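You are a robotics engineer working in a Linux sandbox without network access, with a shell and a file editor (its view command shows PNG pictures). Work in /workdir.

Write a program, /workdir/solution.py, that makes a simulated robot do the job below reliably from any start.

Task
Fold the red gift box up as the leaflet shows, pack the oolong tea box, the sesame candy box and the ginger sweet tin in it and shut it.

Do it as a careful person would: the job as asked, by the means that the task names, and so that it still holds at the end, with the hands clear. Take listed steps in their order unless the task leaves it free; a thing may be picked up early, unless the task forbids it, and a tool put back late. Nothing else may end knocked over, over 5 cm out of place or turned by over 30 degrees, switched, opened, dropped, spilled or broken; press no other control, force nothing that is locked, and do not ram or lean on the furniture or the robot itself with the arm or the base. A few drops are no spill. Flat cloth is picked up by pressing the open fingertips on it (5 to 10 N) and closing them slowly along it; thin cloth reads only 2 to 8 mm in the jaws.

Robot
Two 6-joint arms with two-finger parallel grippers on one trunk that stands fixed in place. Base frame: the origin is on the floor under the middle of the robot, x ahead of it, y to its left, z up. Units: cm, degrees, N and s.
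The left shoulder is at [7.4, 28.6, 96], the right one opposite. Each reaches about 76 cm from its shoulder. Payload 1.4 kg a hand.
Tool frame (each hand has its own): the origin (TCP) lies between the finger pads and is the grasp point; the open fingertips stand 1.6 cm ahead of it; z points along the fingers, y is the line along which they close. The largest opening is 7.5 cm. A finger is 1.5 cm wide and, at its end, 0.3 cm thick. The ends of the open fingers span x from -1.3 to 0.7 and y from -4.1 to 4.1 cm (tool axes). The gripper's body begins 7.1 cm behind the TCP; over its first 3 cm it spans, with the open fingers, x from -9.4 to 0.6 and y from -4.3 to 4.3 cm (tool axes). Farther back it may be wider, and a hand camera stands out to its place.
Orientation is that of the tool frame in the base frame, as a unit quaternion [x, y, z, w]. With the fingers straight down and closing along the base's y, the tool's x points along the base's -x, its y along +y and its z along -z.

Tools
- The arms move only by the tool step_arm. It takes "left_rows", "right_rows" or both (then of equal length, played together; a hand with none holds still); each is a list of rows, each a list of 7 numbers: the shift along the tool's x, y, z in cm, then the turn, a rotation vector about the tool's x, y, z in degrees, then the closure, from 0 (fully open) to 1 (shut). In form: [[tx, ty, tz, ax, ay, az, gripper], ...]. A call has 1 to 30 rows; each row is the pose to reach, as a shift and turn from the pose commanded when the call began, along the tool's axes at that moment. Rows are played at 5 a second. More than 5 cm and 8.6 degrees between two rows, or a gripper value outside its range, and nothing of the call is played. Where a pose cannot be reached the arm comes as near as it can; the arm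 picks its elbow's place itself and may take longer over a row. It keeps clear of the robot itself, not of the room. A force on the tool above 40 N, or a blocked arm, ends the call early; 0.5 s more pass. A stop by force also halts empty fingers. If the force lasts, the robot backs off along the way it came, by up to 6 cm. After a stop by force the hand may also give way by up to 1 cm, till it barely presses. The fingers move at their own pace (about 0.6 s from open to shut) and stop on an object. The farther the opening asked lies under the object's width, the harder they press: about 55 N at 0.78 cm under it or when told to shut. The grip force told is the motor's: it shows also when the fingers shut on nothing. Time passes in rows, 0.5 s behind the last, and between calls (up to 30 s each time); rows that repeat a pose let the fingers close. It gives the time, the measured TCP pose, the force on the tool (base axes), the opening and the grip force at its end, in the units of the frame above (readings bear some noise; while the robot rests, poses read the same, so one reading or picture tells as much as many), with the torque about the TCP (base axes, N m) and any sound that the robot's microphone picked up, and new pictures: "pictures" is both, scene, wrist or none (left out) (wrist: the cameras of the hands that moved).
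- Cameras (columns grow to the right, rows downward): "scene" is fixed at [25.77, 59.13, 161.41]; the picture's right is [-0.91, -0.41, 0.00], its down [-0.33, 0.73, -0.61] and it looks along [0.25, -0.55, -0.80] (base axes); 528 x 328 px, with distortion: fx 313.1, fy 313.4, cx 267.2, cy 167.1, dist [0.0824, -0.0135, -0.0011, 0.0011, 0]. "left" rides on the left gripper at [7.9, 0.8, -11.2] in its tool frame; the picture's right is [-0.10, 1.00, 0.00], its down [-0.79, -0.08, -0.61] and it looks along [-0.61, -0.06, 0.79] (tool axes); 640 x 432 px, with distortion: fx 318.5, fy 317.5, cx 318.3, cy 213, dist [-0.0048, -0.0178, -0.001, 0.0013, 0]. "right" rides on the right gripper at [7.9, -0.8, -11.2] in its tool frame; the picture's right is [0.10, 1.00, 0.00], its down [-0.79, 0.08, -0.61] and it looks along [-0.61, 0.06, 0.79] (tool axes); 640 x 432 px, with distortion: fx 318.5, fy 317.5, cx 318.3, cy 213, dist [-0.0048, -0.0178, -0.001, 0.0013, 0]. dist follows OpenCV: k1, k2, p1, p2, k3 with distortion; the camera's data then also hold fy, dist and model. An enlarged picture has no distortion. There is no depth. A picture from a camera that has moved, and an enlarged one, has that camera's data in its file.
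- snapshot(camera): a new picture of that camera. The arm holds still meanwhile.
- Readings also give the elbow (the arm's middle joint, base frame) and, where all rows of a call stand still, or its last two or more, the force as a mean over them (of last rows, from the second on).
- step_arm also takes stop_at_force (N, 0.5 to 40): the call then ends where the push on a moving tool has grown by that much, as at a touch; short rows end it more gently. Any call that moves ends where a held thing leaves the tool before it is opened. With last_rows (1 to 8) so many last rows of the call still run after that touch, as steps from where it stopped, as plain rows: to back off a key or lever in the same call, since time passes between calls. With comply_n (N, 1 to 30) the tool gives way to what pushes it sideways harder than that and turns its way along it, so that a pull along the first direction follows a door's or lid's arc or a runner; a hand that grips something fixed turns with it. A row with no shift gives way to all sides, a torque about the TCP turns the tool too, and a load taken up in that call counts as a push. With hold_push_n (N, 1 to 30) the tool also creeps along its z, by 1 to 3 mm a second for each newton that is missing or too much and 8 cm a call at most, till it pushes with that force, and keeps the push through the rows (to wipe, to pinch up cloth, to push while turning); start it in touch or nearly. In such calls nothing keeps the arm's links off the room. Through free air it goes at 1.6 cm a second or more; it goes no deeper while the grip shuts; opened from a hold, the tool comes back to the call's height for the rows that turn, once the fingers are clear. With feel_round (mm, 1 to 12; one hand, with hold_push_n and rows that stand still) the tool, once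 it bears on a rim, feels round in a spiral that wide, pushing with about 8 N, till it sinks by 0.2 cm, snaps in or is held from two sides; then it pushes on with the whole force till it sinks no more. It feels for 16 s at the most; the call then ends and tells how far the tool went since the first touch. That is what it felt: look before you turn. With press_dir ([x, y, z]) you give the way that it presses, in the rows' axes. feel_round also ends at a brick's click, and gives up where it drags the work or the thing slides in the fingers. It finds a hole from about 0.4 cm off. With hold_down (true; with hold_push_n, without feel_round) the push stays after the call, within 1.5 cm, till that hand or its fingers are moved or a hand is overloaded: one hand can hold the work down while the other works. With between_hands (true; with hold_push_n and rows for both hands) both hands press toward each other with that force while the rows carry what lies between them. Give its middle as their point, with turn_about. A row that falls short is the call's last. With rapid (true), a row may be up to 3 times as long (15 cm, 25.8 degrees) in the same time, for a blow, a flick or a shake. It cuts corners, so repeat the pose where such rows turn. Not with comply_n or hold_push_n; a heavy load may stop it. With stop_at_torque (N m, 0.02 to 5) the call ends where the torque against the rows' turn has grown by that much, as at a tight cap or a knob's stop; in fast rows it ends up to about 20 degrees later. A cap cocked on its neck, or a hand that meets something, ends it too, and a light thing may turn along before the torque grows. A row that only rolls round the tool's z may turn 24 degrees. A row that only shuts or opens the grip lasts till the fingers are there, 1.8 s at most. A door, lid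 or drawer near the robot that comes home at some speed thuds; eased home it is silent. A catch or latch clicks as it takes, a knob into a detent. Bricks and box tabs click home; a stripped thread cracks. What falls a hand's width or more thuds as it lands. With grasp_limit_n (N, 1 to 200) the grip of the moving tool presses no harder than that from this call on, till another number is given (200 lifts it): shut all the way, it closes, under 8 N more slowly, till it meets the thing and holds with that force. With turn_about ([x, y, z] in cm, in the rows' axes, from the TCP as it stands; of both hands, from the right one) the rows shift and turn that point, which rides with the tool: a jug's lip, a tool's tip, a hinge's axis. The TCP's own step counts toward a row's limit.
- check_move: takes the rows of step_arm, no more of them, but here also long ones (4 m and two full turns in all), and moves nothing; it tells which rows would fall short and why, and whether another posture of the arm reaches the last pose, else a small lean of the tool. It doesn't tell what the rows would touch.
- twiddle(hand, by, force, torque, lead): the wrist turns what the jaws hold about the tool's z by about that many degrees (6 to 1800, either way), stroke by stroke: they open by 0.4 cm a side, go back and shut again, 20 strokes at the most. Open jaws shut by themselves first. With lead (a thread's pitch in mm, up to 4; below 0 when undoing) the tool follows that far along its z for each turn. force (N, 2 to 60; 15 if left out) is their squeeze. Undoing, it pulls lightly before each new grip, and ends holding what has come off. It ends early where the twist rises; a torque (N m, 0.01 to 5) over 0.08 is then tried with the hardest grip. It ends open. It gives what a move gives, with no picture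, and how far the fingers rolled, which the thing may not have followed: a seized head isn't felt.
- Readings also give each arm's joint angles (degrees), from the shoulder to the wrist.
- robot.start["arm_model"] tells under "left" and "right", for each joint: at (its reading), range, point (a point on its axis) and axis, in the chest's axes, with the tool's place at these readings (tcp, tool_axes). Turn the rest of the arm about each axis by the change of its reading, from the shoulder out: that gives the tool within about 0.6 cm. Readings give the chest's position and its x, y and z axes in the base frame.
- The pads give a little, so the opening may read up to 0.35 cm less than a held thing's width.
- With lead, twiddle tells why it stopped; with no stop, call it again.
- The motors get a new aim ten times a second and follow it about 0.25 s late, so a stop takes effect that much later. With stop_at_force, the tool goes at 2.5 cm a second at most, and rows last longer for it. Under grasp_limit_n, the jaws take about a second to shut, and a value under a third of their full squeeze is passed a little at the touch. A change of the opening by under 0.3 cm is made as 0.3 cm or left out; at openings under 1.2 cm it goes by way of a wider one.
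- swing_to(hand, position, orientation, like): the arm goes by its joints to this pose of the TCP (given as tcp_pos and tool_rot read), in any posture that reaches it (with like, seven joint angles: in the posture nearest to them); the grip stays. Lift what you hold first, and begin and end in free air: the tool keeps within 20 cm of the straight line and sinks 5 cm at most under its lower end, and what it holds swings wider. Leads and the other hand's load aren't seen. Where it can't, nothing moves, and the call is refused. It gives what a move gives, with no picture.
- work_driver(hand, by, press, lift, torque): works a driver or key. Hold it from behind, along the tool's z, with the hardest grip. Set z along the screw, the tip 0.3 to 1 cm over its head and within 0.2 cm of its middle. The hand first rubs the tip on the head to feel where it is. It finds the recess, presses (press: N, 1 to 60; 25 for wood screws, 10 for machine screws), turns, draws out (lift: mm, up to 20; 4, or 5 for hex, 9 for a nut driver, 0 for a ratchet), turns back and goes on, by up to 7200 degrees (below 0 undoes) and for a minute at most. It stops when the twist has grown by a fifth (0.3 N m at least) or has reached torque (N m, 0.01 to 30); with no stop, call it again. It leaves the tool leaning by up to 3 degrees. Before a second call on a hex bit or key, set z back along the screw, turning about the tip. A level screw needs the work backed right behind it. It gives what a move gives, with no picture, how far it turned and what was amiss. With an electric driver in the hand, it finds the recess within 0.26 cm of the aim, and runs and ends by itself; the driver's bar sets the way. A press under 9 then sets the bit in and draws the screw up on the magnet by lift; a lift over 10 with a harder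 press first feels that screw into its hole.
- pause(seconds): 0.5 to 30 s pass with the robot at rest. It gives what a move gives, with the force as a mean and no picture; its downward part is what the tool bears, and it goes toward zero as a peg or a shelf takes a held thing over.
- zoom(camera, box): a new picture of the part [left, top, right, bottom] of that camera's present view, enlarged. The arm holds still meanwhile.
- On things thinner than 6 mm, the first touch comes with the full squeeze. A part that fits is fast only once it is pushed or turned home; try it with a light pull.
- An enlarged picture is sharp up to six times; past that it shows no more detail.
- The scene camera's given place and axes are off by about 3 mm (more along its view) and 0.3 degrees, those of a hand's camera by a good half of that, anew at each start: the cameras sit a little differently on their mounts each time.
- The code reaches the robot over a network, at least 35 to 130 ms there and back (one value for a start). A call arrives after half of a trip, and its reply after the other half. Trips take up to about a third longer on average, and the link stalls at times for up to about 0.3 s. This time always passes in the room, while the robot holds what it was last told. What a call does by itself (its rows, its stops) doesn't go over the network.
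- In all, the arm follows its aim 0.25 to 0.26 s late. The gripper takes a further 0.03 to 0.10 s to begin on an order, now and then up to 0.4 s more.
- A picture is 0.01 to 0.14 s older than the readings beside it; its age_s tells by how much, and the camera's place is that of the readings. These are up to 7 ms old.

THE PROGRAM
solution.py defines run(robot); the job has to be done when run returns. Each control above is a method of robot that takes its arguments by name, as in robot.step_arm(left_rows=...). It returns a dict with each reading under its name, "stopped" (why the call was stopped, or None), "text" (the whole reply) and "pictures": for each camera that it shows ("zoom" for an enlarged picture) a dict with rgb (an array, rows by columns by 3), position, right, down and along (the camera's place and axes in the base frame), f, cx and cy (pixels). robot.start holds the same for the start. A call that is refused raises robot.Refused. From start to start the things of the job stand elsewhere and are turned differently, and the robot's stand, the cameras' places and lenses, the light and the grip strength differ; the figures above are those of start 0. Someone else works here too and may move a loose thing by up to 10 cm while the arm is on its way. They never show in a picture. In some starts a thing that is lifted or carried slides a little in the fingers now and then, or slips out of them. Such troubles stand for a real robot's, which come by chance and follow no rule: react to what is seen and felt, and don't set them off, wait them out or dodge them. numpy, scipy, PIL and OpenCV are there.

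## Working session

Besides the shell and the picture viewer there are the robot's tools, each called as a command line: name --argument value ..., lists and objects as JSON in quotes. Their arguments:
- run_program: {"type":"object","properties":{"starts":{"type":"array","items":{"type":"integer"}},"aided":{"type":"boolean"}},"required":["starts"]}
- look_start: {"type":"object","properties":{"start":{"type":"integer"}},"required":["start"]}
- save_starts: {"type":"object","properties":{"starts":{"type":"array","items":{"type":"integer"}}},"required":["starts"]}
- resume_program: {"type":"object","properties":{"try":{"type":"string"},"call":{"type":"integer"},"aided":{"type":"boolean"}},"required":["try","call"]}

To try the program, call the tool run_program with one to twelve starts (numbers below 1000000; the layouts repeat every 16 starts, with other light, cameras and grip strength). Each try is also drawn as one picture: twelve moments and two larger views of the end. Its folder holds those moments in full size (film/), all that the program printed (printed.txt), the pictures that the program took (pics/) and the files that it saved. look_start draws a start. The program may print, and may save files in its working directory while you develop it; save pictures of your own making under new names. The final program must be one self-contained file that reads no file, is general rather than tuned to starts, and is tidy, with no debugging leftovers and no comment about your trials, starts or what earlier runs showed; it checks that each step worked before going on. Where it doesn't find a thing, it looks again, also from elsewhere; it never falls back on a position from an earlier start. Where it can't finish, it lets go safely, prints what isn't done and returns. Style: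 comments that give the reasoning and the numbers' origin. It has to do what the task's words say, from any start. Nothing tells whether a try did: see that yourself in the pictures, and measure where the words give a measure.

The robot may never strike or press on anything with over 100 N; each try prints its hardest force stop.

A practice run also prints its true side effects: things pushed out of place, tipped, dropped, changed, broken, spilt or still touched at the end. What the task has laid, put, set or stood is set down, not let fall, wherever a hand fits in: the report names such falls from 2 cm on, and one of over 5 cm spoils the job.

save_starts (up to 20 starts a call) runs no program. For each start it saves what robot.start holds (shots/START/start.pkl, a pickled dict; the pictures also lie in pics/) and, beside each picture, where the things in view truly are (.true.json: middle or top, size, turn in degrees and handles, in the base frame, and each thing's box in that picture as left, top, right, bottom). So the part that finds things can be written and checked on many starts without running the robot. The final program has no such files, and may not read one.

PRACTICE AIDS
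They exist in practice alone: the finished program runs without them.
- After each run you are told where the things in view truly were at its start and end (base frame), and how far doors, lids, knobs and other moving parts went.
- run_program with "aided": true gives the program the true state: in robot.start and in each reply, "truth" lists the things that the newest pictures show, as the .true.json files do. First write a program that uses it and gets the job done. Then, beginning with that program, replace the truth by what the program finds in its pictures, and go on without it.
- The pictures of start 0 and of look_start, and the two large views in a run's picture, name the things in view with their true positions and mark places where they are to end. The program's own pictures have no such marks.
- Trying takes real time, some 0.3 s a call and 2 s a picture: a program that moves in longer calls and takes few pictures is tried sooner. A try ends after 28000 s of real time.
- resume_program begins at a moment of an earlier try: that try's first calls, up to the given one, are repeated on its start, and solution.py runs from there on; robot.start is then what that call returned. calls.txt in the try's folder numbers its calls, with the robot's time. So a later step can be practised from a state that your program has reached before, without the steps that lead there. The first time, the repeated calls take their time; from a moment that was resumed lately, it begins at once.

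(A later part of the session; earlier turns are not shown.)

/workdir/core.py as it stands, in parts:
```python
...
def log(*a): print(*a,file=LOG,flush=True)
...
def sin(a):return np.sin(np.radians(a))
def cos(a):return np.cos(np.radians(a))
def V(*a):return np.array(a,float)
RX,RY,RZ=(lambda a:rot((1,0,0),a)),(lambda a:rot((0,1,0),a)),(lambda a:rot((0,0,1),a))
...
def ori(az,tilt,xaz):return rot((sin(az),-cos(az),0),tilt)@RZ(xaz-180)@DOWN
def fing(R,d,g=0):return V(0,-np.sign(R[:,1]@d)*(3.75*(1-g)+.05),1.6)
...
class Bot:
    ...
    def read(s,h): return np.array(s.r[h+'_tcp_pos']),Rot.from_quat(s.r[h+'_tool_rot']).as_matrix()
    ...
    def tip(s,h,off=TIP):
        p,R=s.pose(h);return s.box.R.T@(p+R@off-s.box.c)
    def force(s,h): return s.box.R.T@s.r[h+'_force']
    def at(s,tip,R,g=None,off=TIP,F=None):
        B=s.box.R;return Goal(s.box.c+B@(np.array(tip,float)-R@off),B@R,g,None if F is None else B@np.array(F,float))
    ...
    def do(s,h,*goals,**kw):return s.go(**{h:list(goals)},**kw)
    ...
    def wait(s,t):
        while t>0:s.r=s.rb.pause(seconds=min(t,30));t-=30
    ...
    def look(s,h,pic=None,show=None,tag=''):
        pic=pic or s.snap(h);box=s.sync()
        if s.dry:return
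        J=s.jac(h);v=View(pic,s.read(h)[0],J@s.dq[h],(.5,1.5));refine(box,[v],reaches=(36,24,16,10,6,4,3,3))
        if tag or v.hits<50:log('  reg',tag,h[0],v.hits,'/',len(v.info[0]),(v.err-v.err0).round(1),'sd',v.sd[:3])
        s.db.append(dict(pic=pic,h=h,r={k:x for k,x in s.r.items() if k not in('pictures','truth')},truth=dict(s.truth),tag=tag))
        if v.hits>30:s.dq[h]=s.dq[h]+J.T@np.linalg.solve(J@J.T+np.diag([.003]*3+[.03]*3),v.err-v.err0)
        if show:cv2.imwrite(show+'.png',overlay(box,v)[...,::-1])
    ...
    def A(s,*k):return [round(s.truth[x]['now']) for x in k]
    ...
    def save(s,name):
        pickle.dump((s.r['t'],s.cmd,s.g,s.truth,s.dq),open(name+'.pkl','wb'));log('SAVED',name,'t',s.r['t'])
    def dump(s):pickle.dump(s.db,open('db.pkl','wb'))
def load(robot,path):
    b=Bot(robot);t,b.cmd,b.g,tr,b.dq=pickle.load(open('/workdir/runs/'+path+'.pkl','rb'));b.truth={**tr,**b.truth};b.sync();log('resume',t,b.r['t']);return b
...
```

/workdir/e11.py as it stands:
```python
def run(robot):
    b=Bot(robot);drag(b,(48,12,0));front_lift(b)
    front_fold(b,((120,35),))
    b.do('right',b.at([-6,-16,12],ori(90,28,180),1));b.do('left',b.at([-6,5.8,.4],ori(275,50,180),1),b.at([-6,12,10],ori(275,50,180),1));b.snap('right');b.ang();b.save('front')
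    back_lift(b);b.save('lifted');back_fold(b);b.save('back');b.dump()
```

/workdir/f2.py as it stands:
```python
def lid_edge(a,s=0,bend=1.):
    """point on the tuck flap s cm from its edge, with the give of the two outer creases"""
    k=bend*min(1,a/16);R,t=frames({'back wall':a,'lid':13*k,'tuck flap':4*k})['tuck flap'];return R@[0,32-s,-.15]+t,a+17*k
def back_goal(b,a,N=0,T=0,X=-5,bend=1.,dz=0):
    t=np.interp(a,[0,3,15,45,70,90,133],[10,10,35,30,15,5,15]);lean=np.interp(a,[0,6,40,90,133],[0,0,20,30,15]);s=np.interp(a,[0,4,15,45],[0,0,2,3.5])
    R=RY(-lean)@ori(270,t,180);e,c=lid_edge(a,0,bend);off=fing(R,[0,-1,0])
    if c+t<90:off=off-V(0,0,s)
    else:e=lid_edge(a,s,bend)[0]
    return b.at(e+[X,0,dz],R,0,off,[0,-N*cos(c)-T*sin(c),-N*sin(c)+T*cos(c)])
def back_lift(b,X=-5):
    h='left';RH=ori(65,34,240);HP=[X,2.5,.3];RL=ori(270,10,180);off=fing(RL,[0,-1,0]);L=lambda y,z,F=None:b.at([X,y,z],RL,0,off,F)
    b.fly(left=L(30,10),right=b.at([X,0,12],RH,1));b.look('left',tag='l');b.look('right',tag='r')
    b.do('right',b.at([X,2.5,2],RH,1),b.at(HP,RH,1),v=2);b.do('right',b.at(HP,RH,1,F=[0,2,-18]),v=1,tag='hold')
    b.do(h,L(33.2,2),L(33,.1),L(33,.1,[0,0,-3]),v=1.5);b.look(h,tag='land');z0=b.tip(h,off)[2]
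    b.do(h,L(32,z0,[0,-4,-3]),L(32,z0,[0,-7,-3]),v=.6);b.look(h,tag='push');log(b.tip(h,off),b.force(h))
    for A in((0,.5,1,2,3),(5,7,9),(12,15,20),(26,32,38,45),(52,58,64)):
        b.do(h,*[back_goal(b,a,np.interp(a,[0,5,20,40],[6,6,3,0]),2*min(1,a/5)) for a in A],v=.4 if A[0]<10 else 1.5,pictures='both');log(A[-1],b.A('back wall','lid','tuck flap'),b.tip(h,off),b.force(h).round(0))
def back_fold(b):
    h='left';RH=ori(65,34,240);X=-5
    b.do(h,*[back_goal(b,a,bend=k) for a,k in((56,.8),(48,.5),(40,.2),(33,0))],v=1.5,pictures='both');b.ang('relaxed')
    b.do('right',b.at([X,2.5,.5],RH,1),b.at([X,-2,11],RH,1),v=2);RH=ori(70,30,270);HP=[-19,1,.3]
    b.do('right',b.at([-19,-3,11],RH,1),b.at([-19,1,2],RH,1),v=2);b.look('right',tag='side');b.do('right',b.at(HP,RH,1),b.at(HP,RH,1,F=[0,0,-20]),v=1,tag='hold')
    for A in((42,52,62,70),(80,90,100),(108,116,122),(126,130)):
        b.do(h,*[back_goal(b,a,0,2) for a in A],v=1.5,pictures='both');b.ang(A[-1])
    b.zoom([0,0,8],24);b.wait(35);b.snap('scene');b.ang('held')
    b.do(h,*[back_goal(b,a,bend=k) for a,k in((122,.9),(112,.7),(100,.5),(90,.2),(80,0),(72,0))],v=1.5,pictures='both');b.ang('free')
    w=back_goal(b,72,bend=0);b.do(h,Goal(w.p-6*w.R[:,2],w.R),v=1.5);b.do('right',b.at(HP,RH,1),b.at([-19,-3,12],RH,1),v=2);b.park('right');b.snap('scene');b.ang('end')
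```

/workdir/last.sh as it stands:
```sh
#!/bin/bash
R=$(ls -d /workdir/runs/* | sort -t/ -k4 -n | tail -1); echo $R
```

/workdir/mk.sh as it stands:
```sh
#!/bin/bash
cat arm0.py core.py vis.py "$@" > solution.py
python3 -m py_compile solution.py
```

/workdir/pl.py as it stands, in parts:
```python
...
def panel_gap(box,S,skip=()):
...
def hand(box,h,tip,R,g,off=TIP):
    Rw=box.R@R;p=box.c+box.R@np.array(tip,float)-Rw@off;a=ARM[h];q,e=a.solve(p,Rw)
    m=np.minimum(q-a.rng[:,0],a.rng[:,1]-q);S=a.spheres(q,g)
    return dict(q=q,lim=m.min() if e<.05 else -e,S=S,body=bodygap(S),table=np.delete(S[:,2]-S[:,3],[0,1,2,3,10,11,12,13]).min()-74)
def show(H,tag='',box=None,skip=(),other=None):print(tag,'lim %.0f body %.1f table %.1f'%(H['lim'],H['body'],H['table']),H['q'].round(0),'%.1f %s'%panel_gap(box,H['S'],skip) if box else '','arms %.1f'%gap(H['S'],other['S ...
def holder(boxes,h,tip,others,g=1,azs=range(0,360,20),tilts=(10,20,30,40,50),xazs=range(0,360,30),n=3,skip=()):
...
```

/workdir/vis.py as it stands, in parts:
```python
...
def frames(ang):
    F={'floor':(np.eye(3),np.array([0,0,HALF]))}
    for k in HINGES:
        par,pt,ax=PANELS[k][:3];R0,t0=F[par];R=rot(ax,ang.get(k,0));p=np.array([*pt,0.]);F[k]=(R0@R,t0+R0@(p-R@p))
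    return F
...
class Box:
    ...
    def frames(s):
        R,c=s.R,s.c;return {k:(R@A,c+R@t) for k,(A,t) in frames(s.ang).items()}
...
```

run_program --starts '[15]' --aided true

```text
start 15: the program ran to its end; ended at 194 s after 75 calls; force stops 0; side effects: none; picture: runs/032_start15/film.png
truly, at the start (base frame, cm): red gift box middle [48.7, 10.7, 74.1], turned 4.0 degrees; oolong tea box middle [50.7, -26.3, 75.5], turned 30.0 degrees; red gift box inside top [48.7, 11.1, 74.3], turned 4.0 degrees; sesame candy box middle [46.9, -19.7, 75.3], turned 30.0 degrees; ginger sweet tin middle [43.0, -12.9, 75.3], turned 30.0 degrees; red gift box left wall top middle [31.3, 9.5, 74.1], turned to 0.0 degrees (shut 90.0, open 0.0); red gift box left outer wall middle [35.0, 9.7, 74.1], turned to 0.0 degrees (shut 90.0, open 0.0); red gift box left inner wall middle [27.6, 9.2, 74.1], turned to 0.0 degrees (shut 90.0, open 0.0); red gift box left back ear middle [35.2, 19.4, 74.1], turned to 0.0 degrees (shut 90.0, open 0.0); red gift box left front ear middle [36.6, 0.1, 74.1], turned to -0.0 degrees (shut 90.0, open 0.0); red gift box left lid wing middle [35.6, 29.3, 74.1], turned to 0.0 degrees (shut 90.0, open 0.0); red gift box back wall middle [48.0, 20.5, 74.1], turned to -0.0 degrees (shut 90.0, open 0.0); red gift box front wall middle [49.4, 1.0, 74.1], turned to 0.0 degrees (shut 90.0, open 0.0); red gift box lid middle [47.3, 30.1, 74.1], turned to 0.0 degrees (shut 90.0, open 0.0); red gift box right outer wall middle [62.4, 11.7, 74.1], turned to 0.0 degrees (shut 90.0, open 0.0); red gift box right back ear middle [60.9, 21.3, 74.1], turned to 0.0 degrees (shut 90.0, open 0.0)
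truly, at the end (base frame, cm): red gift box middle [48.3, 11.8, 74.2], turned 3.0 degrees; oolong tea box middle [50.7, -26.3, 75.5], turned 30.0 degrees; red gift box inside top [48.3, 12.2, 74.3], turned 3.0 degrees; sesame candy box middle [46.9, -19.7, 75.3], turned 30.0 degrees; ginger sweet tin middle [43.0, -12.9, 75.3], turned 30.0 degrees; red gift box left lid wing middle [35.8, 30.4, 76.5], turned to 0.0 degrees (shut 90.0, open 0.0); gift tray middle [46.9, -19.7, 74.7], turned 30.0 degrees; red gift box lid middle [47.5, 30.8, 76.5], turned to 21.6 degrees (shut 90.0, open 0.0); red gift box left back ear middle [35.1, 20.9, 74.2], turned to 0.0 degrees (shut 90.0, open 0.0); red gift box tuck flap middle [47.1, 39.4, 79.9], turned to 0.8 degrees (shut 90.0, open 0.0); red gift box back wall middle [47.9, 21.6, 74.2], turned to -0.0 degrees (shut 90.0, open 0.0); red gift box left outer wall middle [34.6, 11.2, 74.2], turned to 0.0 degrees (shut 90.0, open 0.0); red gift box left front ear middle [35.8, 3.9, 77.3], turned to 0.0 degrees (shut 90.0, open 0.0); red gift box left wall top middle [30.9, 11.1, 74.2], turned to -0.2 degrees (shut 90.0, open 0.0); red gift box front wall middle [48.7, 4.4, 77.4], turned to 72.3 degrees (shut 90.0, open 0.0); red gift box left inner wall middle [27.2, 10.9, 74.2], turned to 0.2 degrees (shut 90.0, open 0.0)
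truly, parts that move: red gift box left wall top turns from 90 (shut) to 0 (open) degrees: 0 at the start, -0.2 to 0 on the way, -0.2 at the end; red gift box left outer wall turns from 90 (shut) to 0 (open) degrees: 0 at the start, 0 to 0.7 on the way, 0 at the end; red gift box left inner wall turns from 90 (shut) to 0 (open) degrees: 0 at the start, 0 to 0.3 on the way, 0.2 at the end; red gift box left back ear turns from 90 (shut) to 0 (open) degrees: 0 at the start, 0 to 0 on the way, 0 at the end; red gift box left front ear turns from 90 (shut) to 0 (open) degrees: -0 at the start, -0 to -0 on the way, 0 at the end; red gift box left lid wing turns from 90 (shut) to 0 (open) degrees: 0 at the start, 0 to 0 on the way, 0 at the end; red gift box back wall turns from 90 (shut) to 0 (open) degrees: -0 at the start, -0 to 11.4 on the way, -0 at the end; red gift box front wall turns from 90 (shut) to 0 (open) degrees: 0 at the start, 0 to 122.6 on the way, 72.3 at the end
```

```bash
cd /workdir; cut -c1-170 $(./last.sh)/log.txt
```

```text
drag [48.7 10.7  4. ]
drag [48.3 11.7  2. ]
t 6 0 0.24091378635664285 [ -5.92 -13.09   0.26]
[0, 3, 8, 13, 18, 24, 37]
  UNREACH  right 5 [41.89 10.57 81.14] e 0.17 [43. 80. 14. 76. 83. 41.]
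13 [-5.54 -4.95  4.93]
11 [ -5.7  -16.26   1.67]
120 35 held 121 123 free 72 91.7
   BOX  94.9 [48.3, 11.8, 74.1] 2.0 0 front=72
SAVED front t 94.9
  reg l l 161 / 253 [-0.1  0.2  0.3 -0.5  0.3 -0.9] sd [0.07 0.05 0.08]
  reg r r 211 / 238 [-0.3  0.1  0.   0.1  0.3  0.4] sd [0.08 0.08 0.07]
hold t 103.5 r tip [-5.05  2.34  0.58] F [-1. -4. 19.] w 0.0
  reg land l 108 / 201 [ 0.   0.1 -0.1 -0.4  0.2  0. ] sd [0.06 0.03 0.1 ]
  reg push l 110 / 210 [ 0.1  0.4 -0.1  0.6 -0.4  0.1] sd [0.05 0.04 0.06]
[-4.91 32.02 -0.  ] [-4.52  5.26  2.9 ]
3 [2, 3, 0] [-4.88 31.96  2.04] [0. 7. 0.]
9 [6, 8, 3] [-4.84 31.3   5.55] [1. 5. 0.]
20 [11, 18, 6] [-4.76 29.09 10.99] [2. 9. 2.]
45 [6, 62, 7] [-4.52 19.6  18.41] [5. 3. 2.]
64 [0, 22, 7] [-5.18 11.75 21.25] [ 1.  0. -0.]
SAVED lifted t 119.9
   BOX relaxed 123.5 [48.4, 11.9, 74.1] 2.0 0 front=72 lid=22
  reg side r 59 / 202 [-0.   0.3 -0.2 -0.5 -0.  -0.1] sd [0.05 0.07 0.07]
hold t 133.6 r tip [-19.21   0.63   0.17] F [-0. -2. 22.] w 0.0
   BOX 70 137.4 [48.3, 11.8, 74.2] 2.0 0 front=72 lid=22
   BOX 100 139.8 [48.3, 11.9, 74.2] 2.0 0 front=72 lid=22
    141.6 ['the right forearm leant on something, up to 5 N']
   BOX 122 141.6 [48.3, 11.9, 74.2] 2.0 0 front=72 lid=22
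   BOX 130 142.5 [48.3, 11.9, 74.2] 2.0 0 front=72 lid=22
   BOX held 178.7 [48.4, 11.9, 74.2] 2.0 0 front=72 lid=22
   BOX free 183.5 [48.4, 11.9, 74.2] 2.0 0 front=72 lid=22
   BOX end 193.8 [48.3, 11.8, 74.2] 3.0 0 front=72 lid=22
SAVED back t 193.8
```

```bash
cd /workdir
cat > p2.py <<'E'
from pl import *
for cx,cy in((48,12),(48,8),(44,8)):
  B=Box([cx,cy,0])
  for t,lean,yaw in((45,0,0),(58,0,0),(58,15,0),(58,30,0),(58,0,20),(50,20,0)):
    R=RZ(yaw)@RY(-lean)@ori(270,t,180);show(hand(B,'left',[-5,32,2],R,0,fing(R,[0,-1,0])),(cx,cy,t,lean,yaw))
E
python3 p2.py
```

```text
(48, 12, 45, 0, 0) lim 0 body 10.2 table 4.0 [-30.  71.  48.  88.  52. -40.]  
(48, 12, 58, 0, 0) lim -13 body 11.7 table 1.1 [-34.  93.   5.  88.  45. -49.]  
(48, 12, 58, 15, 0) lim -4 body 10.4 table 1.8 [-36.  74.  48.  88.  40. -62.]  
(48, 12, 58, 30, 0) lim 4 body 8.1 table 2.6 [-39.  65.  67.  84.  34. -75.]  
(48, 12, 58, 0, 20) lim 11 body 6.5 table 2.9 [-38.  68.  61.  77.  36. -31.]  
(48, 12, 50, 20, 0) lim 15 body 6.6 table 3.4 [-35.  59.  72.  73.  41. -55.]  
(48, 8, 45, 0, 0) lim 10 body 9.8 table 4.0 [-26.  64.  62.  78.  51. -35.]  
(48, 8, 58, 0, 0) lim -6 body 11.5 table 1.0 [-30.  79.  38.  88.  42. -47.]  
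(48, 8, 58, 15, 0) lim 5 body 6.7 table 2.8 [-32.  65.  65.  83.  37. -57.]  
(48, 8, 58, 30, 0) lim 17 body 6.4 table 2.6 [-34.  58.  80.  71.  32. -68.]  
(48, 8, 58, 0, 20) lim 23 body 6.2 table 2.9 [-33.  60.  75.  65.  34. -24.]  
(48, 8, 50, 20, 0) lim 26 body 5.4 table 3.4 [-31.  53.  83.  62.  40. -49.]  
(44, 8, 45, 0, 0) lim 16 body 6.4 table 4.0 [-28.  56.  78.  72.  52. -37.]  
(44, 8, 58, 0, 0) lim -1 body 5.5 table 2.5 [-32.  68.  63.  88.  44. -50.]  
(44, 8, 58, 15, 0) lim 10 body 3.0 table 2.8 [-35.  59.  79.  78.  39. -60.]  
(44, 8, 58, 30, 0) lim 18 body 3.9 table 2.6 [-38.  53.  90.  70.  34. -73.]  
(44, 8, 58, 0, 20) lim 25 body 2.8 table 2.9 [-37.  55.  86.  63.  36. -29.]  
(44, 8, 50, 20, 0) lim 28 body 1.6 table 3.4 [-34.  48.  94.  60.  41. -53.]  
```

```bash
cd /workdir; python3 - <<'E'
s=open('f2.py').read()
i=s.index('def back_goal');j=s.index('def back_lift')
s=s[:i]+'''def back_goal(b,a,T=0,X=-5,bend=1.):
    t=np.interp(a,[3,20,45,70,90,133],[54,48,30,15,5,15]);lean=np.interp(a,[3,40,90,133],[15,25,30,15])
    R=RY(-lean)@ori(270,t,180);e,c=lid_edge(a,4,bend)
    return b.at(e+[X,0,0],R,0,fing(R,[0,-1,0]),[0,-T*sin(c),T*cos(c)])
'''+s[j:]
i=s.index("    for A in((0,.5");j=s.index('def back_fold')
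s=s[:i]+'''    y0=b.tip(h,off)[1];rep=lambda t:log(t,b.A('back wall','lid','tuck flap'),b.tip(h,off),b.force(h).round(0))
    b.do(h,L(y0,z0,[0,-6,0]),L(y0-.1,z0+2,[0,-6,1]),v=.3,pictures='wrist');rep('risen')
    for ts in((20,30),(42,54)):
        b.do(h,*[b.at([X,y0-.15,z0+2],RY(-(t-10)/3)@ori(270,t,180),0,off,[0,-5,1]) for t in ts],w=3,pictures='wrist');rep(ts[-1])
    b.do(h,b.at([X,28,z0+1.8],RY(-15)@ori(270,54,180),0,off),v=.6,pictures='wrist');rep('in')
    for A in((8,12,15,20),(26,32,38,45),(52,58,64)):
        b.do(h,*[back_goal(b,a,1.5) for a in A],v=1.5,pictures='both');rep(A[-1])
'''+s[j:]
s=s.replace("back_goal(b,a,0,2)","back_goal(b,a,2)")
open('f2.py','w').write(s)
E
sed -i 's/(48,12,0)/(48,9.5,0)/; s/((120,35),)/((132,35),)/' e11.py; ./mk.sh f1.py f2.py e11.py; python3 fake.py 15
```

```text
call 40 ['right'] arms 16.6 body 0.4 b.do('right',b.at([-19,-3,11],RH,1),b.at([-19,1,2],RH,1),v=2);b.look('
call 48 ['right'] arms 7.1 body 0.3 w=back_goal(b,72,bend=0);b.do(h,Goal(w.p-6*w.R[:,2],w.R),v=1.5);b.do('
 dry run ok
```

run_program --starts '[15]' --aided true

```text
start 15: the program ran to its end; ended at 198 s after 77 calls; force stops 0; side effects: none; picture: runs/033_start15/film.png
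truly, at the start (base frame, cm): red gift box middle [48.7, 10.7, 74.1], turned 4.0 degrees; oolong tea box middle [50.7, -26.3, 75.5], turned 30.0 degrees; red gift box inside top [48.7, 11.1, 74.3], turned 4.0 degrees; sesame candy box middle [46.9, -19.7, 75.3], turned 30.0 degrees; ginger sweet tin middle [43.0, -12.9, 75.3], turned 30.0 degrees; red gift box left wall top middle [31.3, 9.5, 74.1], turned to 0.0 degrees (shut 90.0, open 0.0); red gift box left outer wall middle [35.0, 9.7, 74.1], turned to 0.0 degrees (shut 90.0, open 0.0); red gift box left inner wall middle [27.6, 9.2, 74.1], turned to 0.0 degrees (shut 90.0, open 0.0); red gift box left back ear middle [35.2, 19.4, 74.1], turned to 0.0 degrees (shut 90.0, open 0.0); red gift box left front ear middle [36.6, 0.1, 74.1], turned to -0.0 degrees (shut 90.0, open 0.0); red gift box left lid wing middle [35.6, 29.3, 74.1], turned to 0.0 degrees (shut 90.0, open 0.0); red gift box back wall middle [48.0, 20.5, 74.1], turned to -0.0 degrees (shut 90.0, open 0.0); red gift box front wall middle [49.4, 1.0, 74.1], turned to 0.0 degrees (shut 90.0, open 0.0); red gift box lid middle [47.3, 30.1, 74.1], turned to 0.0 degrees (shut 90.0, open 0.0); red gift box right outer wall middle [62.4, 11.7, 74.1], turned to 0.0 degrees (shut 90.0, open 0.0); red gift box right back ear middle [60.9, 21.3, 74.1], turned to 0.0 degrees (shut 90.0, open 0.0)
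truly, at the end (base frame, cm): red gift box middle [48.5, 10.4, 74.2], turned 4.0 degrees; oolong tea box middle [50.7, -26.3, 75.5], turned 30.0 degrees; red gift box inside top [48.5, 10.8, 74.3], turned 4.0 degrees; sesame candy box middle [46.9, -19.7, 75.3], turned 30.0 degrees; ginger sweet tin middle [43.0, -12.9, 75.3], turned 30.0 degrees; gift tray middle [46.9, -19.7, 74.7], turned 30.0 degrees; red gift box left back ear middle [35.1, 19.3, 74.2], turned to 0.0 degrees (shut 90.0, open 0.0); red gift box left lid wing middle [35.6, 29.2, 74.2], turned to 0.0 degrees (shut 90.0, open 0.0); red gift box back wall middle [47.9, 20.2, 74.2], turned to 0.0 degrees (shut 90.0, open 0.0); red gift box left outer wall middle [34.8, 9.6, 74.2], turned to 0.0 degrees (shut 90.0, open 0.0); red gift box left front ear middle [36.1, 2.6, 77.4], turned to 0.0 degrees (shut 90.0, open 0.0); red gift box lid middle [47.3, 29.8, 74.2], turned to -0.0 degrees (shut 90.0, open 0.0); red gift box left wall top middle [31.1, 9.4, 74.2], turned to -0.2 degrees (shut 90.0, open 0.0); red gift box front wall middle [49.0, 3.4, 77.5], turned to 79.0 degrees (shut 90.0, open 0.0); red gift box left inner wall middle [27.4, 9.1, 74.2], turned to 0.2 degrees (shut 90.0, open 0.0); red gift box tuck flap middle [46.8, 39.1, 74.2], turned to 0.4 degrees (shut 90.0, open 0.0)
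truly, parts that move: red gift box left wall top turns from 90 (shut) to 0 (open) degrees: 0 at the start, -0.2 to 0 on the way, -0.2 at the end; red gift box left outer wall turns from 90 (shut) to 0 (open) degrees: 0 at the start, 0 to 0.1 on the way, 0 at the end; red gift box left inner wall turns from 90 (shut) to 0 (open) degrees: 0 at the start, 0 to 0.2 on the way, 0.2 at the end; red gift box left back ear turns from 90 (shut) to 0 (open) degrees: 0 at the start, 0 to 0 on the way, 0 at the end; red gift box left front ear turns from 90 (shut) to 0 (open) degrees: -0 at the start, -0 to -0 on the way, 0 at the end; red gift box left lid wing turns from 90 (shut) to 0 (open) degrees: 0 at the start, 0 to 0 on the way, 0 at the end; red gift box back wall turns from 90 (shut) to 0 (open) degrees: -0 at the start, -0 to 2.7 on the way, 0 at the end; red gift box front wall turns from 90 (shut) to 0 (open) degrees: 0 at the start, 0 to 133.2 on the way, 79 at the end
```

```bash
cd /workdir; cut -c1-170 $(./last.sh)/log.txt
```

```text
drag [48.7 10.7  4. ]
drag [48.4 10.   2. ]
t 6 0 0.2110963911686241 [ -5.9  -13.06   0.2 ]
[0, 3, 10, 11, 17, 24, 36]
13 [-5.55 -5.02  5.03]
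11 [ -5.77 -16.24   1.64]
132 35 held 132 133 free 79 92.0
   BOX  95.3 [48.5, 10.4, 74.1] 4.0 0 front=79
SAVED front t 95.3
  reg l l 158 / 249 [-0.4  0.1  0.3 -0.3 -0.1  0.7] sd [0.07 0.05 0.08]
  reg r r 218 / 242 [-0.3  0.1 -0.1  0.1  0.5  0.6] sd [0.08 0.06 0.07]
hold t 104.1 r tip [-5.06  2.26  0.49] F [-0. -2. 20.] w 0.0
  reg land l 109 / 201 [-0.2  0.1 -0.2 -0.3  0.   0.1] sd [0.06 0.03 0.1 ]
  reg push l 109 / 210 [ 0.1  0.4 -0.1  0.6 -0.5  0.2] sd [0.05 0.04 0.06]
[-5.   32.05 -0.  ] [-2.4   5.88  3.6 ]
risen [2, 2, 0] [-4.97 32.02  1.8 ] [ 0.  4. -2.]
30 [3, 3, 0] [-4.96 31.84  2.37] [-1.  4. -1.]
54 [2, 3, 0] [-4.8  31.84  2.38] [-3.  2.  0.]
in [0, 0, 0] [-5.28 28.27  1.38] [ 0.  1. -1.]
20 [0, 0, 0] [-5.23 24.7  10.86] [1. 1. 0.]
45 [0, 0, 0] [-5.04 18.36 17.89] [3. 1. 0.]
64 [0, 0, 0] [-5.03 12.05 20.89] [-1.  1.  0.]
SAVED lifted t 124.3
   BOX relaxed 127.5 [48.5, 10.4, 74.1] 4.0 0 front=79
  reg side r 141 / 212 [-0.1 -0.1 -0.1 -0.1 -0.1 -0.1] sd [0.04 0.06 0.06]
hold t 137.5 r tip [-19.26   0.57   0.34] F [-2. -2. 21.] w 0.0
   BOX 70 141.1 [48.5, 10.4, 74.2] 4.0 0 front=79
   BOX 100 143.5 [48.5, 10.4, 74.2] 4.0 0 front=79
   BOX 122 145.3 [48.5, 10.4, 74.2] 4.0 0 front=79
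   BOX 130 146.2 [48.5, 10.4, 74.2] 4.0 0 front=79
   BOX held 182.4 [48.5, 10.4, 74.2] 4.0 0 front=79
   BOX free 187.2 [48.5, 10.4, 74.2] 4.0 0 front=79
   BOX end 197.6 [48.5, 10.4, 74.2] 4.0 0 front=79
SAVED back t 197.6
```

```bash
cd /workdir; R=$(./last.sh); ls $R/pics | grep left.png | tr '\n' ' '; sed -n 44,56p $R/calls.txt | cut -c1-100
```

```text
000_left.png 010_left.png 040_left.png 055_left.png 062_left.png 064_left.png 065_left.png 066_left.png 068_left.png 069_left.png 070_left.png 071_left.png 072_left.png 073_left.png 079_left.png 080_left.png 081_left.png 082_left.png 088_left.png 44 98.8 s step_arm
45 98.8 s snapshot
46 98.9 s snapshot
47 101.0 s step_arm
48 104.1 s step_arm
49 106.5 s step_arm
50 106.6 s snapshot
51 109.0 s step_arm
52 109.0 s snapshot
53 111.8 s step_arm
54 114.0 s step_arm
55 116.4 s step_arm
56 118.0 s step_arm
```

```bash
cd /workdir; R=$(./last.sh); python3 - <<E
from PIL import Image
W=Image.new('RGB',(1500,600))
for i,n in enumerate(('064','065','066','068','069')):
    im=Image.open('$R/pics/%s_left.png'%n);W.paste(im.crop((370,140,445,215)).resize((300,300),Image.LANCZOS),(300*i,0));W.paste(im.crop((180,40,580,432)).resize((300,300),Image.LANCZOS),(300*i,300))
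W.save('v.png')
E
```

```text
(no output)
```

View /workdir/v.png

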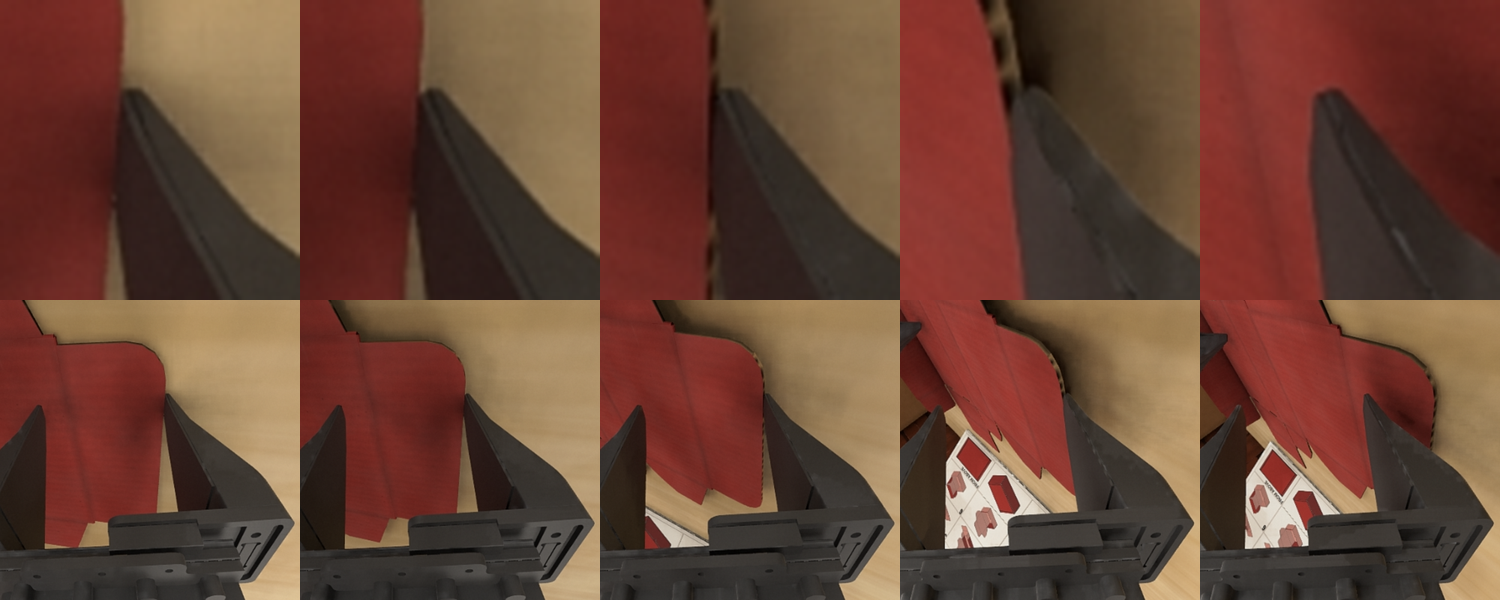

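```bash
cd /workdir
python3 - <<'E'
s=open('f2.py').read()
i=s.index("    b.do(h,L(y0,z0,[0,-6,0])");j=s.index("    for A in((8,12")
s=s[:i]+'''    def E(a,N):
        e=lid_edge(a)[0];d=V(0,6.4,0)-e;d/=np.linalg.norm(d);R=RY(-min(a,25)*.6)@ori(270,np.interp(a,[0,20],[10,18]),180)
        return b.at(e+[X,0,z0],R,0,off,N*d+min(1.5,a/4)*V(0,-sin(a),cos(a)))
    for A in((0,1,2,3,5),(8,12,16),(20,24),(28,32)):
        b.do(h,*[E(a,np.interp(a,[0,5,15],[6,6,4])) for a in A],v=.4 if A[0]<5 else 1,pictures='both');rep(A[-1])
    b.wait(5);b.do(h,E(24,3),E(16,2),E(8,1),L(35,3),v=1.5,pictures='both');rep('set');b.look(h,tag='set');log(b.box.frames()['tuck flap'][0]@[0,32,0]+b.box.frames()['tuck flap'][1])
    R=RY(-15)@ori(270,54,180);b.do(h,b.at([X,34,1.5],R,0,off),b.at([X,33.5,.5],R,0,off),v=1.5);b.look(h,tag='under')
    b.do(h,b.at([X,28,.5],R,0,off),v=1,pictures='wrist');rep('in')
'''+s[j:]
open('f2.py','w').write(s)
E
cat > e12.py <<'E'
def run(robot):
    b=load(robot,'033_start15/front')
    back_lift(b);b.save('lifted');back_fold(b);b.save('back');b.dump()
E
./mk.sh f1.py f2.py e12.py; FROM=033_start15/front python3 fake.py 15; grep -n " 95\.[0-9] s" runs/033_start15/calls.txt; head -3 runs/033_start15/calls.txt
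```

```text
call 19 ['right'] arms 16.8 body -0.0 b.do('right',b.at([-19,-3,11],RH,1),b.at([-19,1,2],RH,1),v=2);b.look('
call 26 ['right'] arms 7.0 body 0.5 w=back_goal(b,72,bend=0);b.do(h,Goal(w.p-6*w.R[:,2],w.R),v=1.5);b.do('
 dry run ok
42:42 95.3 s step_arm
43:43 95.4 s snapshot
1 0.1 s snapshot
2 6.7 s step_arm
3 7.6 s step_arm
```

resume_program --try "033_start15" --call 43 --aided true

```text
start 15: the program ran to its end; ended at 211 s after 41 calls; force stops 0; side effects: none; picture: runs/034_start15/film.png
truly, at the start (base frame, cm): red gift box middle [48.7, 10.7, 74.1], turned 4.0 degrees; oolong tea box middle [50.7, -26.3, 75.5], turned 30.0 degrees; red gift box inside top [48.7, 11.1, 74.3], turned 4.0 degrees; sesame candy box middle [46.9, -19.7, 75.3], turned 30.0 degrees; ginger sweet tin middle [43.0, -12.9, 75.3], turned 30.0 degrees; red gift box left wall top middle [31.3, 9.5, 74.1], turned to 0.0 degrees (shut 90.0, open 0.0); red gift box left outer wall middle [35.0, 9.7, 74.1], turned to 0.0 degrees (shut 90.0, open 0.0); red gift box left inner wall middle [27.6, 9.2, 74.1], turned to 0.0 degrees (shut 90.0, open 0.0); red gift box left back ear middle [35.2, 19.4, 74.1], turned to 0.0 degrees (shut 90.0, open 0.0); red gift box left front ear middle [36.6, 0.1, 74.1], turned to -0.0 degrees (shut 90.0, open 0.0); red gift box left lid wing middle [35.6, 29.3, 74.1], turned to 0.0 degrees (shut 90.0, open 0.0); red gift box back wall middle [48.0, 20.5, 74.1], turned to -0.0 degrees (shut 90.0, open 0.0); red gift box front wall middle [49.4, 1.0, 74.1], turned to 0.0 degrees (shut 90.0, open 0.0); red gift box lid middle [47.3, 30.1, 74.1], turned to 0.0 degrees (shut 90.0, open 0.0); red gift box right outer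 wall middle [62.4, 11.7, 74.1], turned to 0.0 degrees (shut 90.0, open 0.0); red gift box right back ear middle [60.9, 21.3, 74.1], turned to 0.0 degrees (shut 90.0, open 0.0)
truly, at the end (base frame, cm): red gift box middle [48.6, 9.7, 74.1], turned 3.0 degrees; oolong tea box middle [50.7, -26.3, 75.5], turned 30.0 degrees; red gift box inside top [48.6, 10.1, 74.3], turned 3.0 degrees; sesame candy box middle [46.9, -19.7, 75.3], turned 30.0 degrees; ginger sweet tin middle [43.0, -12.9, 75.3], turned 30.0 degrees; red gift box tuck flap middle [48.1, 20.3, 95.9], turned to 1.5 degrees (shut 90.0, open 0.0); red gift box left lid wing middle [36.4, 18.7, 86.8], turned to -0.1 degrees (shut 90.0, open 0.0); red gift box lid middle [48.2, 19.3, 86.7], turned to 14.6 degrees (shut 90.0, open 0.0); red gift box left back ear middle [35.4, 16.7, 77.2], turned to 0.0 degrees (shut 90.0, open 0.0); red gift box right lid wing middle [59.9, 19.9, 86.8], turned to -0.1 degrees (shut 90.0, open 0.0); red gift box back wall middle [48.3, 17.3, 77.3], turned to 68.6 degrees (shut 90.0, open 0.0); gift tray middle [46.9, -19.7, 74.7], turned 30.0 degrees; red gift box left outer wall middle [34.9, 9.0, 74.2], turned to 0.0 degrees (shut 90.0, open 0.0); red gift box left front ear middle [36.1, 2.0, 77.4], turned to 0.0 degrees (shut 90.0, open 0.0); red gift box left wall top middle [31.2, 8.8, 74.2], turned to -0.3 degrees (shut 90.0, open 0.0); red gift box front wall middle [49.0, 2.6, 77.5], turned to 78.8 degrees (shut 90.0, open 0.0)
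truly, parts that move: red gift box left wall top turns from 90 (shut) to 0 (open) degrees: 0 at the start, -0.3 to 0.1 on the way, -0.3 at the end; red gift box left outer wall turns from 90 (shut) to 0 (open) degrees: 0 at the start, 0 to 0.2 on the way, 0 at the end; red gift box left inner wall turns from 90 (shut) to 0 (open) degrees: 0 at the start, 0 to 0.4 on the way, 0.3 at the end; red gift box left back ear turns from 90 (shut) to 0 (open) degrees: 0 at the start, 0 to 0 on the way, 0 at the end; red gift box left front ear turns from 90 (shut) to 0 (open) degrees: -0 at the start, -0 to -0 on the way, 0 at the end; red gift box left lid wing turns from 90 (shut) to 0 (open) degrees: 0 at the start, -0.1 to 0 on the way, -0.1 at the end; red gift box back wall turns from 90 (shut) to 0 (open) degrees: -0 at the start, -0 to 121.7 on the way, 68.6 at the end; red gift box front wall turns from 90 (shut) to 0 (open) degrees: 0 at the start, 0 to 133.2 on the way, 78.8 at the end
```

```bash
cd /workdir; cat > lg.sh <<'E'
#!/bin/bash
# log of the last run, with the call numbers of the saved moments
R=${1:-$(/workdir/last.sh)}; echo $R; cut -c1-${W:-170} $R/log.txt | head -${N:-70}
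grep SAVED $R/log.txt | while read a n b t; do awk -v t=$t -v n=$n '$2<=t+.25{k=$1} END{printf "%s=call %s; ",n,k}' $R/calls.txt; done; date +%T
E
chmod +x lg.sh; ./lg.sh
```

```text
/workdir/runs/034_start15
resume 95.3 95.4
  reg l l 158 / 249 [-0.4  0.1  0.3 -0.3 -0.1  0.7] sd [0.07 0.05 0.08]
  reg r r 218 / 242 [-0.3  0.1 -0.1  0.1  0.5  0.6] sd [0.08 0.06 0.07]
hold t 104.1 r tip [-5.08  2.39  0.49] F [-0. -4. 18.] w 0.0
  reg land l 111 / 201 [-0.2  0.  -0.1 -0.3  0.1  0. ] sd [0.06 0.03 0.1 ]
  reg push l 112 / 210 [ 0.1  0.4 -0.1  0.6 -0.5  0.3] sd [0.05 0.04 0.06]
[-4.98 32.03 -0.01] [-2.21  4.26  4.  ]
5 [4, 5, 1] [-4.95 31.77  3.65] [ 3.  7. -1.]
16 [15, 15, 5] [-4.89 29.15 11.22] [ 1.  3. -1.]
24 [2, 0, 1] [-5.18 25.9  14.12] [ 2. -0. -0.]
32 [2, 0, 1] [-5.55 23.44 16.71] [-2. -1. -1.]
set [2, 0, 1] [-4.98 34.72  3.23] [-2. -0.  0.]
  reg set l 126 / 219 [-0.1 -0.4  0.  -0.5 -0.1 -0.2] sd [0.07 0.04 0.06]
[46.27 42.31 75.04]
  reg under l 144 / 253 [-0.3 -0.1 -0.4  0.  -0.5 -0. ] sd [0.17 0.12 0.09]
in [2, 2, 1] [-5.06 30.19  0.2 ] [-0.  8.  2.]
20 [17, 16, 5] [-4.83 26.58 10.53] [0. 6. 0.]
45 [32, 32, 5] [-4.66 19.21 17.51] [2. 2. 0.]
64 [52, 32, 4] [-4.73 12.64 20.69] [-3.  1. -4.]
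SAVED lifted t 137.9
   BOX relaxed 141.1 [48.5, 10.3, 74.1] 3.0 0 back=20 front=79 lid=20 tuckflap=3
  reg side r 76 / 186 [-0.1  0.1 -0.1 -0.  -0.2 -0.8] sd [0.05 0.06 0.07]
hold t 151.1 r tip [-19.4    0.82   0.36] F [-2. -1. 21.] w 0.0
   BOX 70 154.7 [48.6, 9.7, 74.3] 3.0 1 back=61 front=79 lid=28 tuckflap=2
   BOX 100 157.1 [48.6, 9.7, 74.2] 3.0 0 back=90 front=79 lid=28 tuckflap=2
   BOX 122 158.8 [48.6, 9.7, 74.1] 3.0 0 back=112 front=79 lid=28 tuckflap=2
   BOX 130 159.9 [48.6, 9.7, 74.1] 3.0 0 back=119 front=79 lid=28 tuckflap=2
   BOX held 196.2 [48.6, 9.7, 74.2] 3.0 0 back=122 front=79 lid=25 tuckflap=2
   BOX free 201.0 [48.6, 9.7, 74.2] 3.0 0 back=69 front=79 lid=15
   BOX end 211.0 [48.6, 9.7, 74.1] 3.0 0 back=69 front=79 lid=15
SAVED back t 211.0
lifted=call 65; back=call 84; 05:23:41
```

```bash
cd /workdir
cat > p2.py <<'E'
from pl import *
BASEANG={'front wall':80,'back wall':80,'lid':5}
def earpt(name,ang,e,r=4.2,z=4.4):
    s=1 if 'right' in name else -1;f=-1 if 'front' in name else 1
    R,t=frames({**ang,name:e})[name];return R@[s*(10+r),f*(6.4+z),-.5]+t
for cx,cy in((37,24),(41,13)):
  for h,s in(('right',1),('left',-1)):
    W=[];Bs=[]
    for nm in('front','back'):
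      name=h+' '+nm+' ear';out=[]
      for e in(-15,45,100,150):
        B=Box([cx,cy,-90],{**BASEANG,name:e});lean=0 if nm=='front' else np.interp(e,[0,45,150],[0,10,25]);tilt=np.interp(e,[0,150],[48,35]) if nm=='back' else 35
        R=RX(lean)@ori(90+90*s,tilt,90-90*s);H=hand(B,h,earpt(name,BASEANG,e),R,1);W.append(H);Bs.append(B)
        out.append('%d: lim %.0f b %.1f %.1f %s'%(e,H['lim'],H['body'],*panel_gap(B,H['S'],[name])))
      print(cx,cy,name,' | '.join(out))
    for X in(-4,-14):holder(Bs,OTHER[h],[s*X,0,.3],W,azs=range(0,181,30),tilts=(20,35,45),xazs=range(180,361,45),n=1)
E
python3 p2.py
```

```text
37 24 right front ear -15: lim 66 b 1.1 3.2 front wall/13 | 45: lim 67 b 4.4 3.6 front wall/3 | 100: lim 68 b 5.9 3.1 front wall/1 | 150: lim 67 b 4.3 1.2 front wall/2
37 24 right back ear -15: lim 51 b 16.8 -1.3 right lid wing/21 | 45: lim 63 b 11.7 1.0 right lid wing/23 | 100: lim 74 b 9.3 2.8 right lid wing/26 | 150: lim 67 b 9.5 1.9 back wall/10
2.7 ori(60,35,270) gap 5.8 panel 2.0 front wall/26 table 3.4 body 1.7 [ -8.  21. 147. -17.  69.  -3.]
4.3 ori(30,20,315) gap 9.0 panel 3.3 left back ear/16 table 3.8 body 4.4 [-28.  37. 114.  28.  70.  17.]
37 24 left front ear -15: lim -4 b 1.3 3.3 front wall/3 | 45: lim -2 b 4.2 3.5 front wall/10 | 100: lim 3 b 5.9 3.2 front wall/11 | 150: lim 9 b 4.3 1.2 front wall/12
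37 24 left back ear -15: lim -2 b 16.4 -1.1 left lid wing/17 | 45: lim -3 b 11.1 0.8 left lid wing/22 | 100: lim -1 b 9.2 2.9 left lid wing/28 | 150: lim 10 b 9.5 1.9 back wall/0
2.8 ori(180,45,360) gap 4.9 panel 1.8 tuck flap/38 table 2.7 body 8.3 [ 52.  59.  76.   6.  64. -29.]
3.7 ori(180,35,360) gap 9.0 panel 2.7 right lid wing/38 table 3.7 body 8.2 [ 47.  49.  92.  12.  67. -37.]
41 13 right front ear -15: lim 52 b 3.9 3.2 front wall/13 | 45: lim 61 b 8.0 3.6 front wall/3 | 100: lim 62 b 9.6 3.1 front wall/1 | 150: lim 64 b 7.9 1.2 front wall/2
41 13 right back ear -15: lim 45 b 20.8 -1.3 right lid wing/21 | 45: lim 55 b 15.7 1.0 right lid wing/23 | 100: lim 66 b 13.0 2.8 right lid wing/26 | 150: lim 67 b 13.1 1.9 back wall/10
3.0 ori(60,35,270) gap 5.8 panel 2.0 front wall/26 table 3.4 body 2.9 [ 14.  27. 137. -18.  81.  17.]
4.3 ori(0,35,180) gap 9.0 panel 3.3 left lid wing/38 table 3.7 body 12.2 [ -6.  37. 112.  35.  55. -98.]
41 13 left front ear -15: lim 18 b 3.9 3.2 front wall/3 | 45: lim 21 b 8.0 3.6 front wall/13 | 100: lim 29 b 9.6 3.2 front wall/11 | 150: lim 36 b 7.9 1.2 front wall/12
41 13 left back ear -15: lim 14 b 20.8 -1.3 left lid wing/21 | 45: lim 15 b 15.7 1.0 left lid wing/25 | 100: lim 26 b 13.0 2.8 left lid wing/28 | 150: lim 35 b 13.1 1.9 back wall/0
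3.0 ori(120,35,270) gap 5.8 panel 2.0 front wall/28 table 3.4 body 2.9 [ 48.  47.  97.   2. 100.  45.]
3.7 ori(180,45,360) gap 9.0 panel 3.2 right lid wing/38 table 2.7 body 12.2 [ 29.  42. 109.   3.  52. -52.]
```

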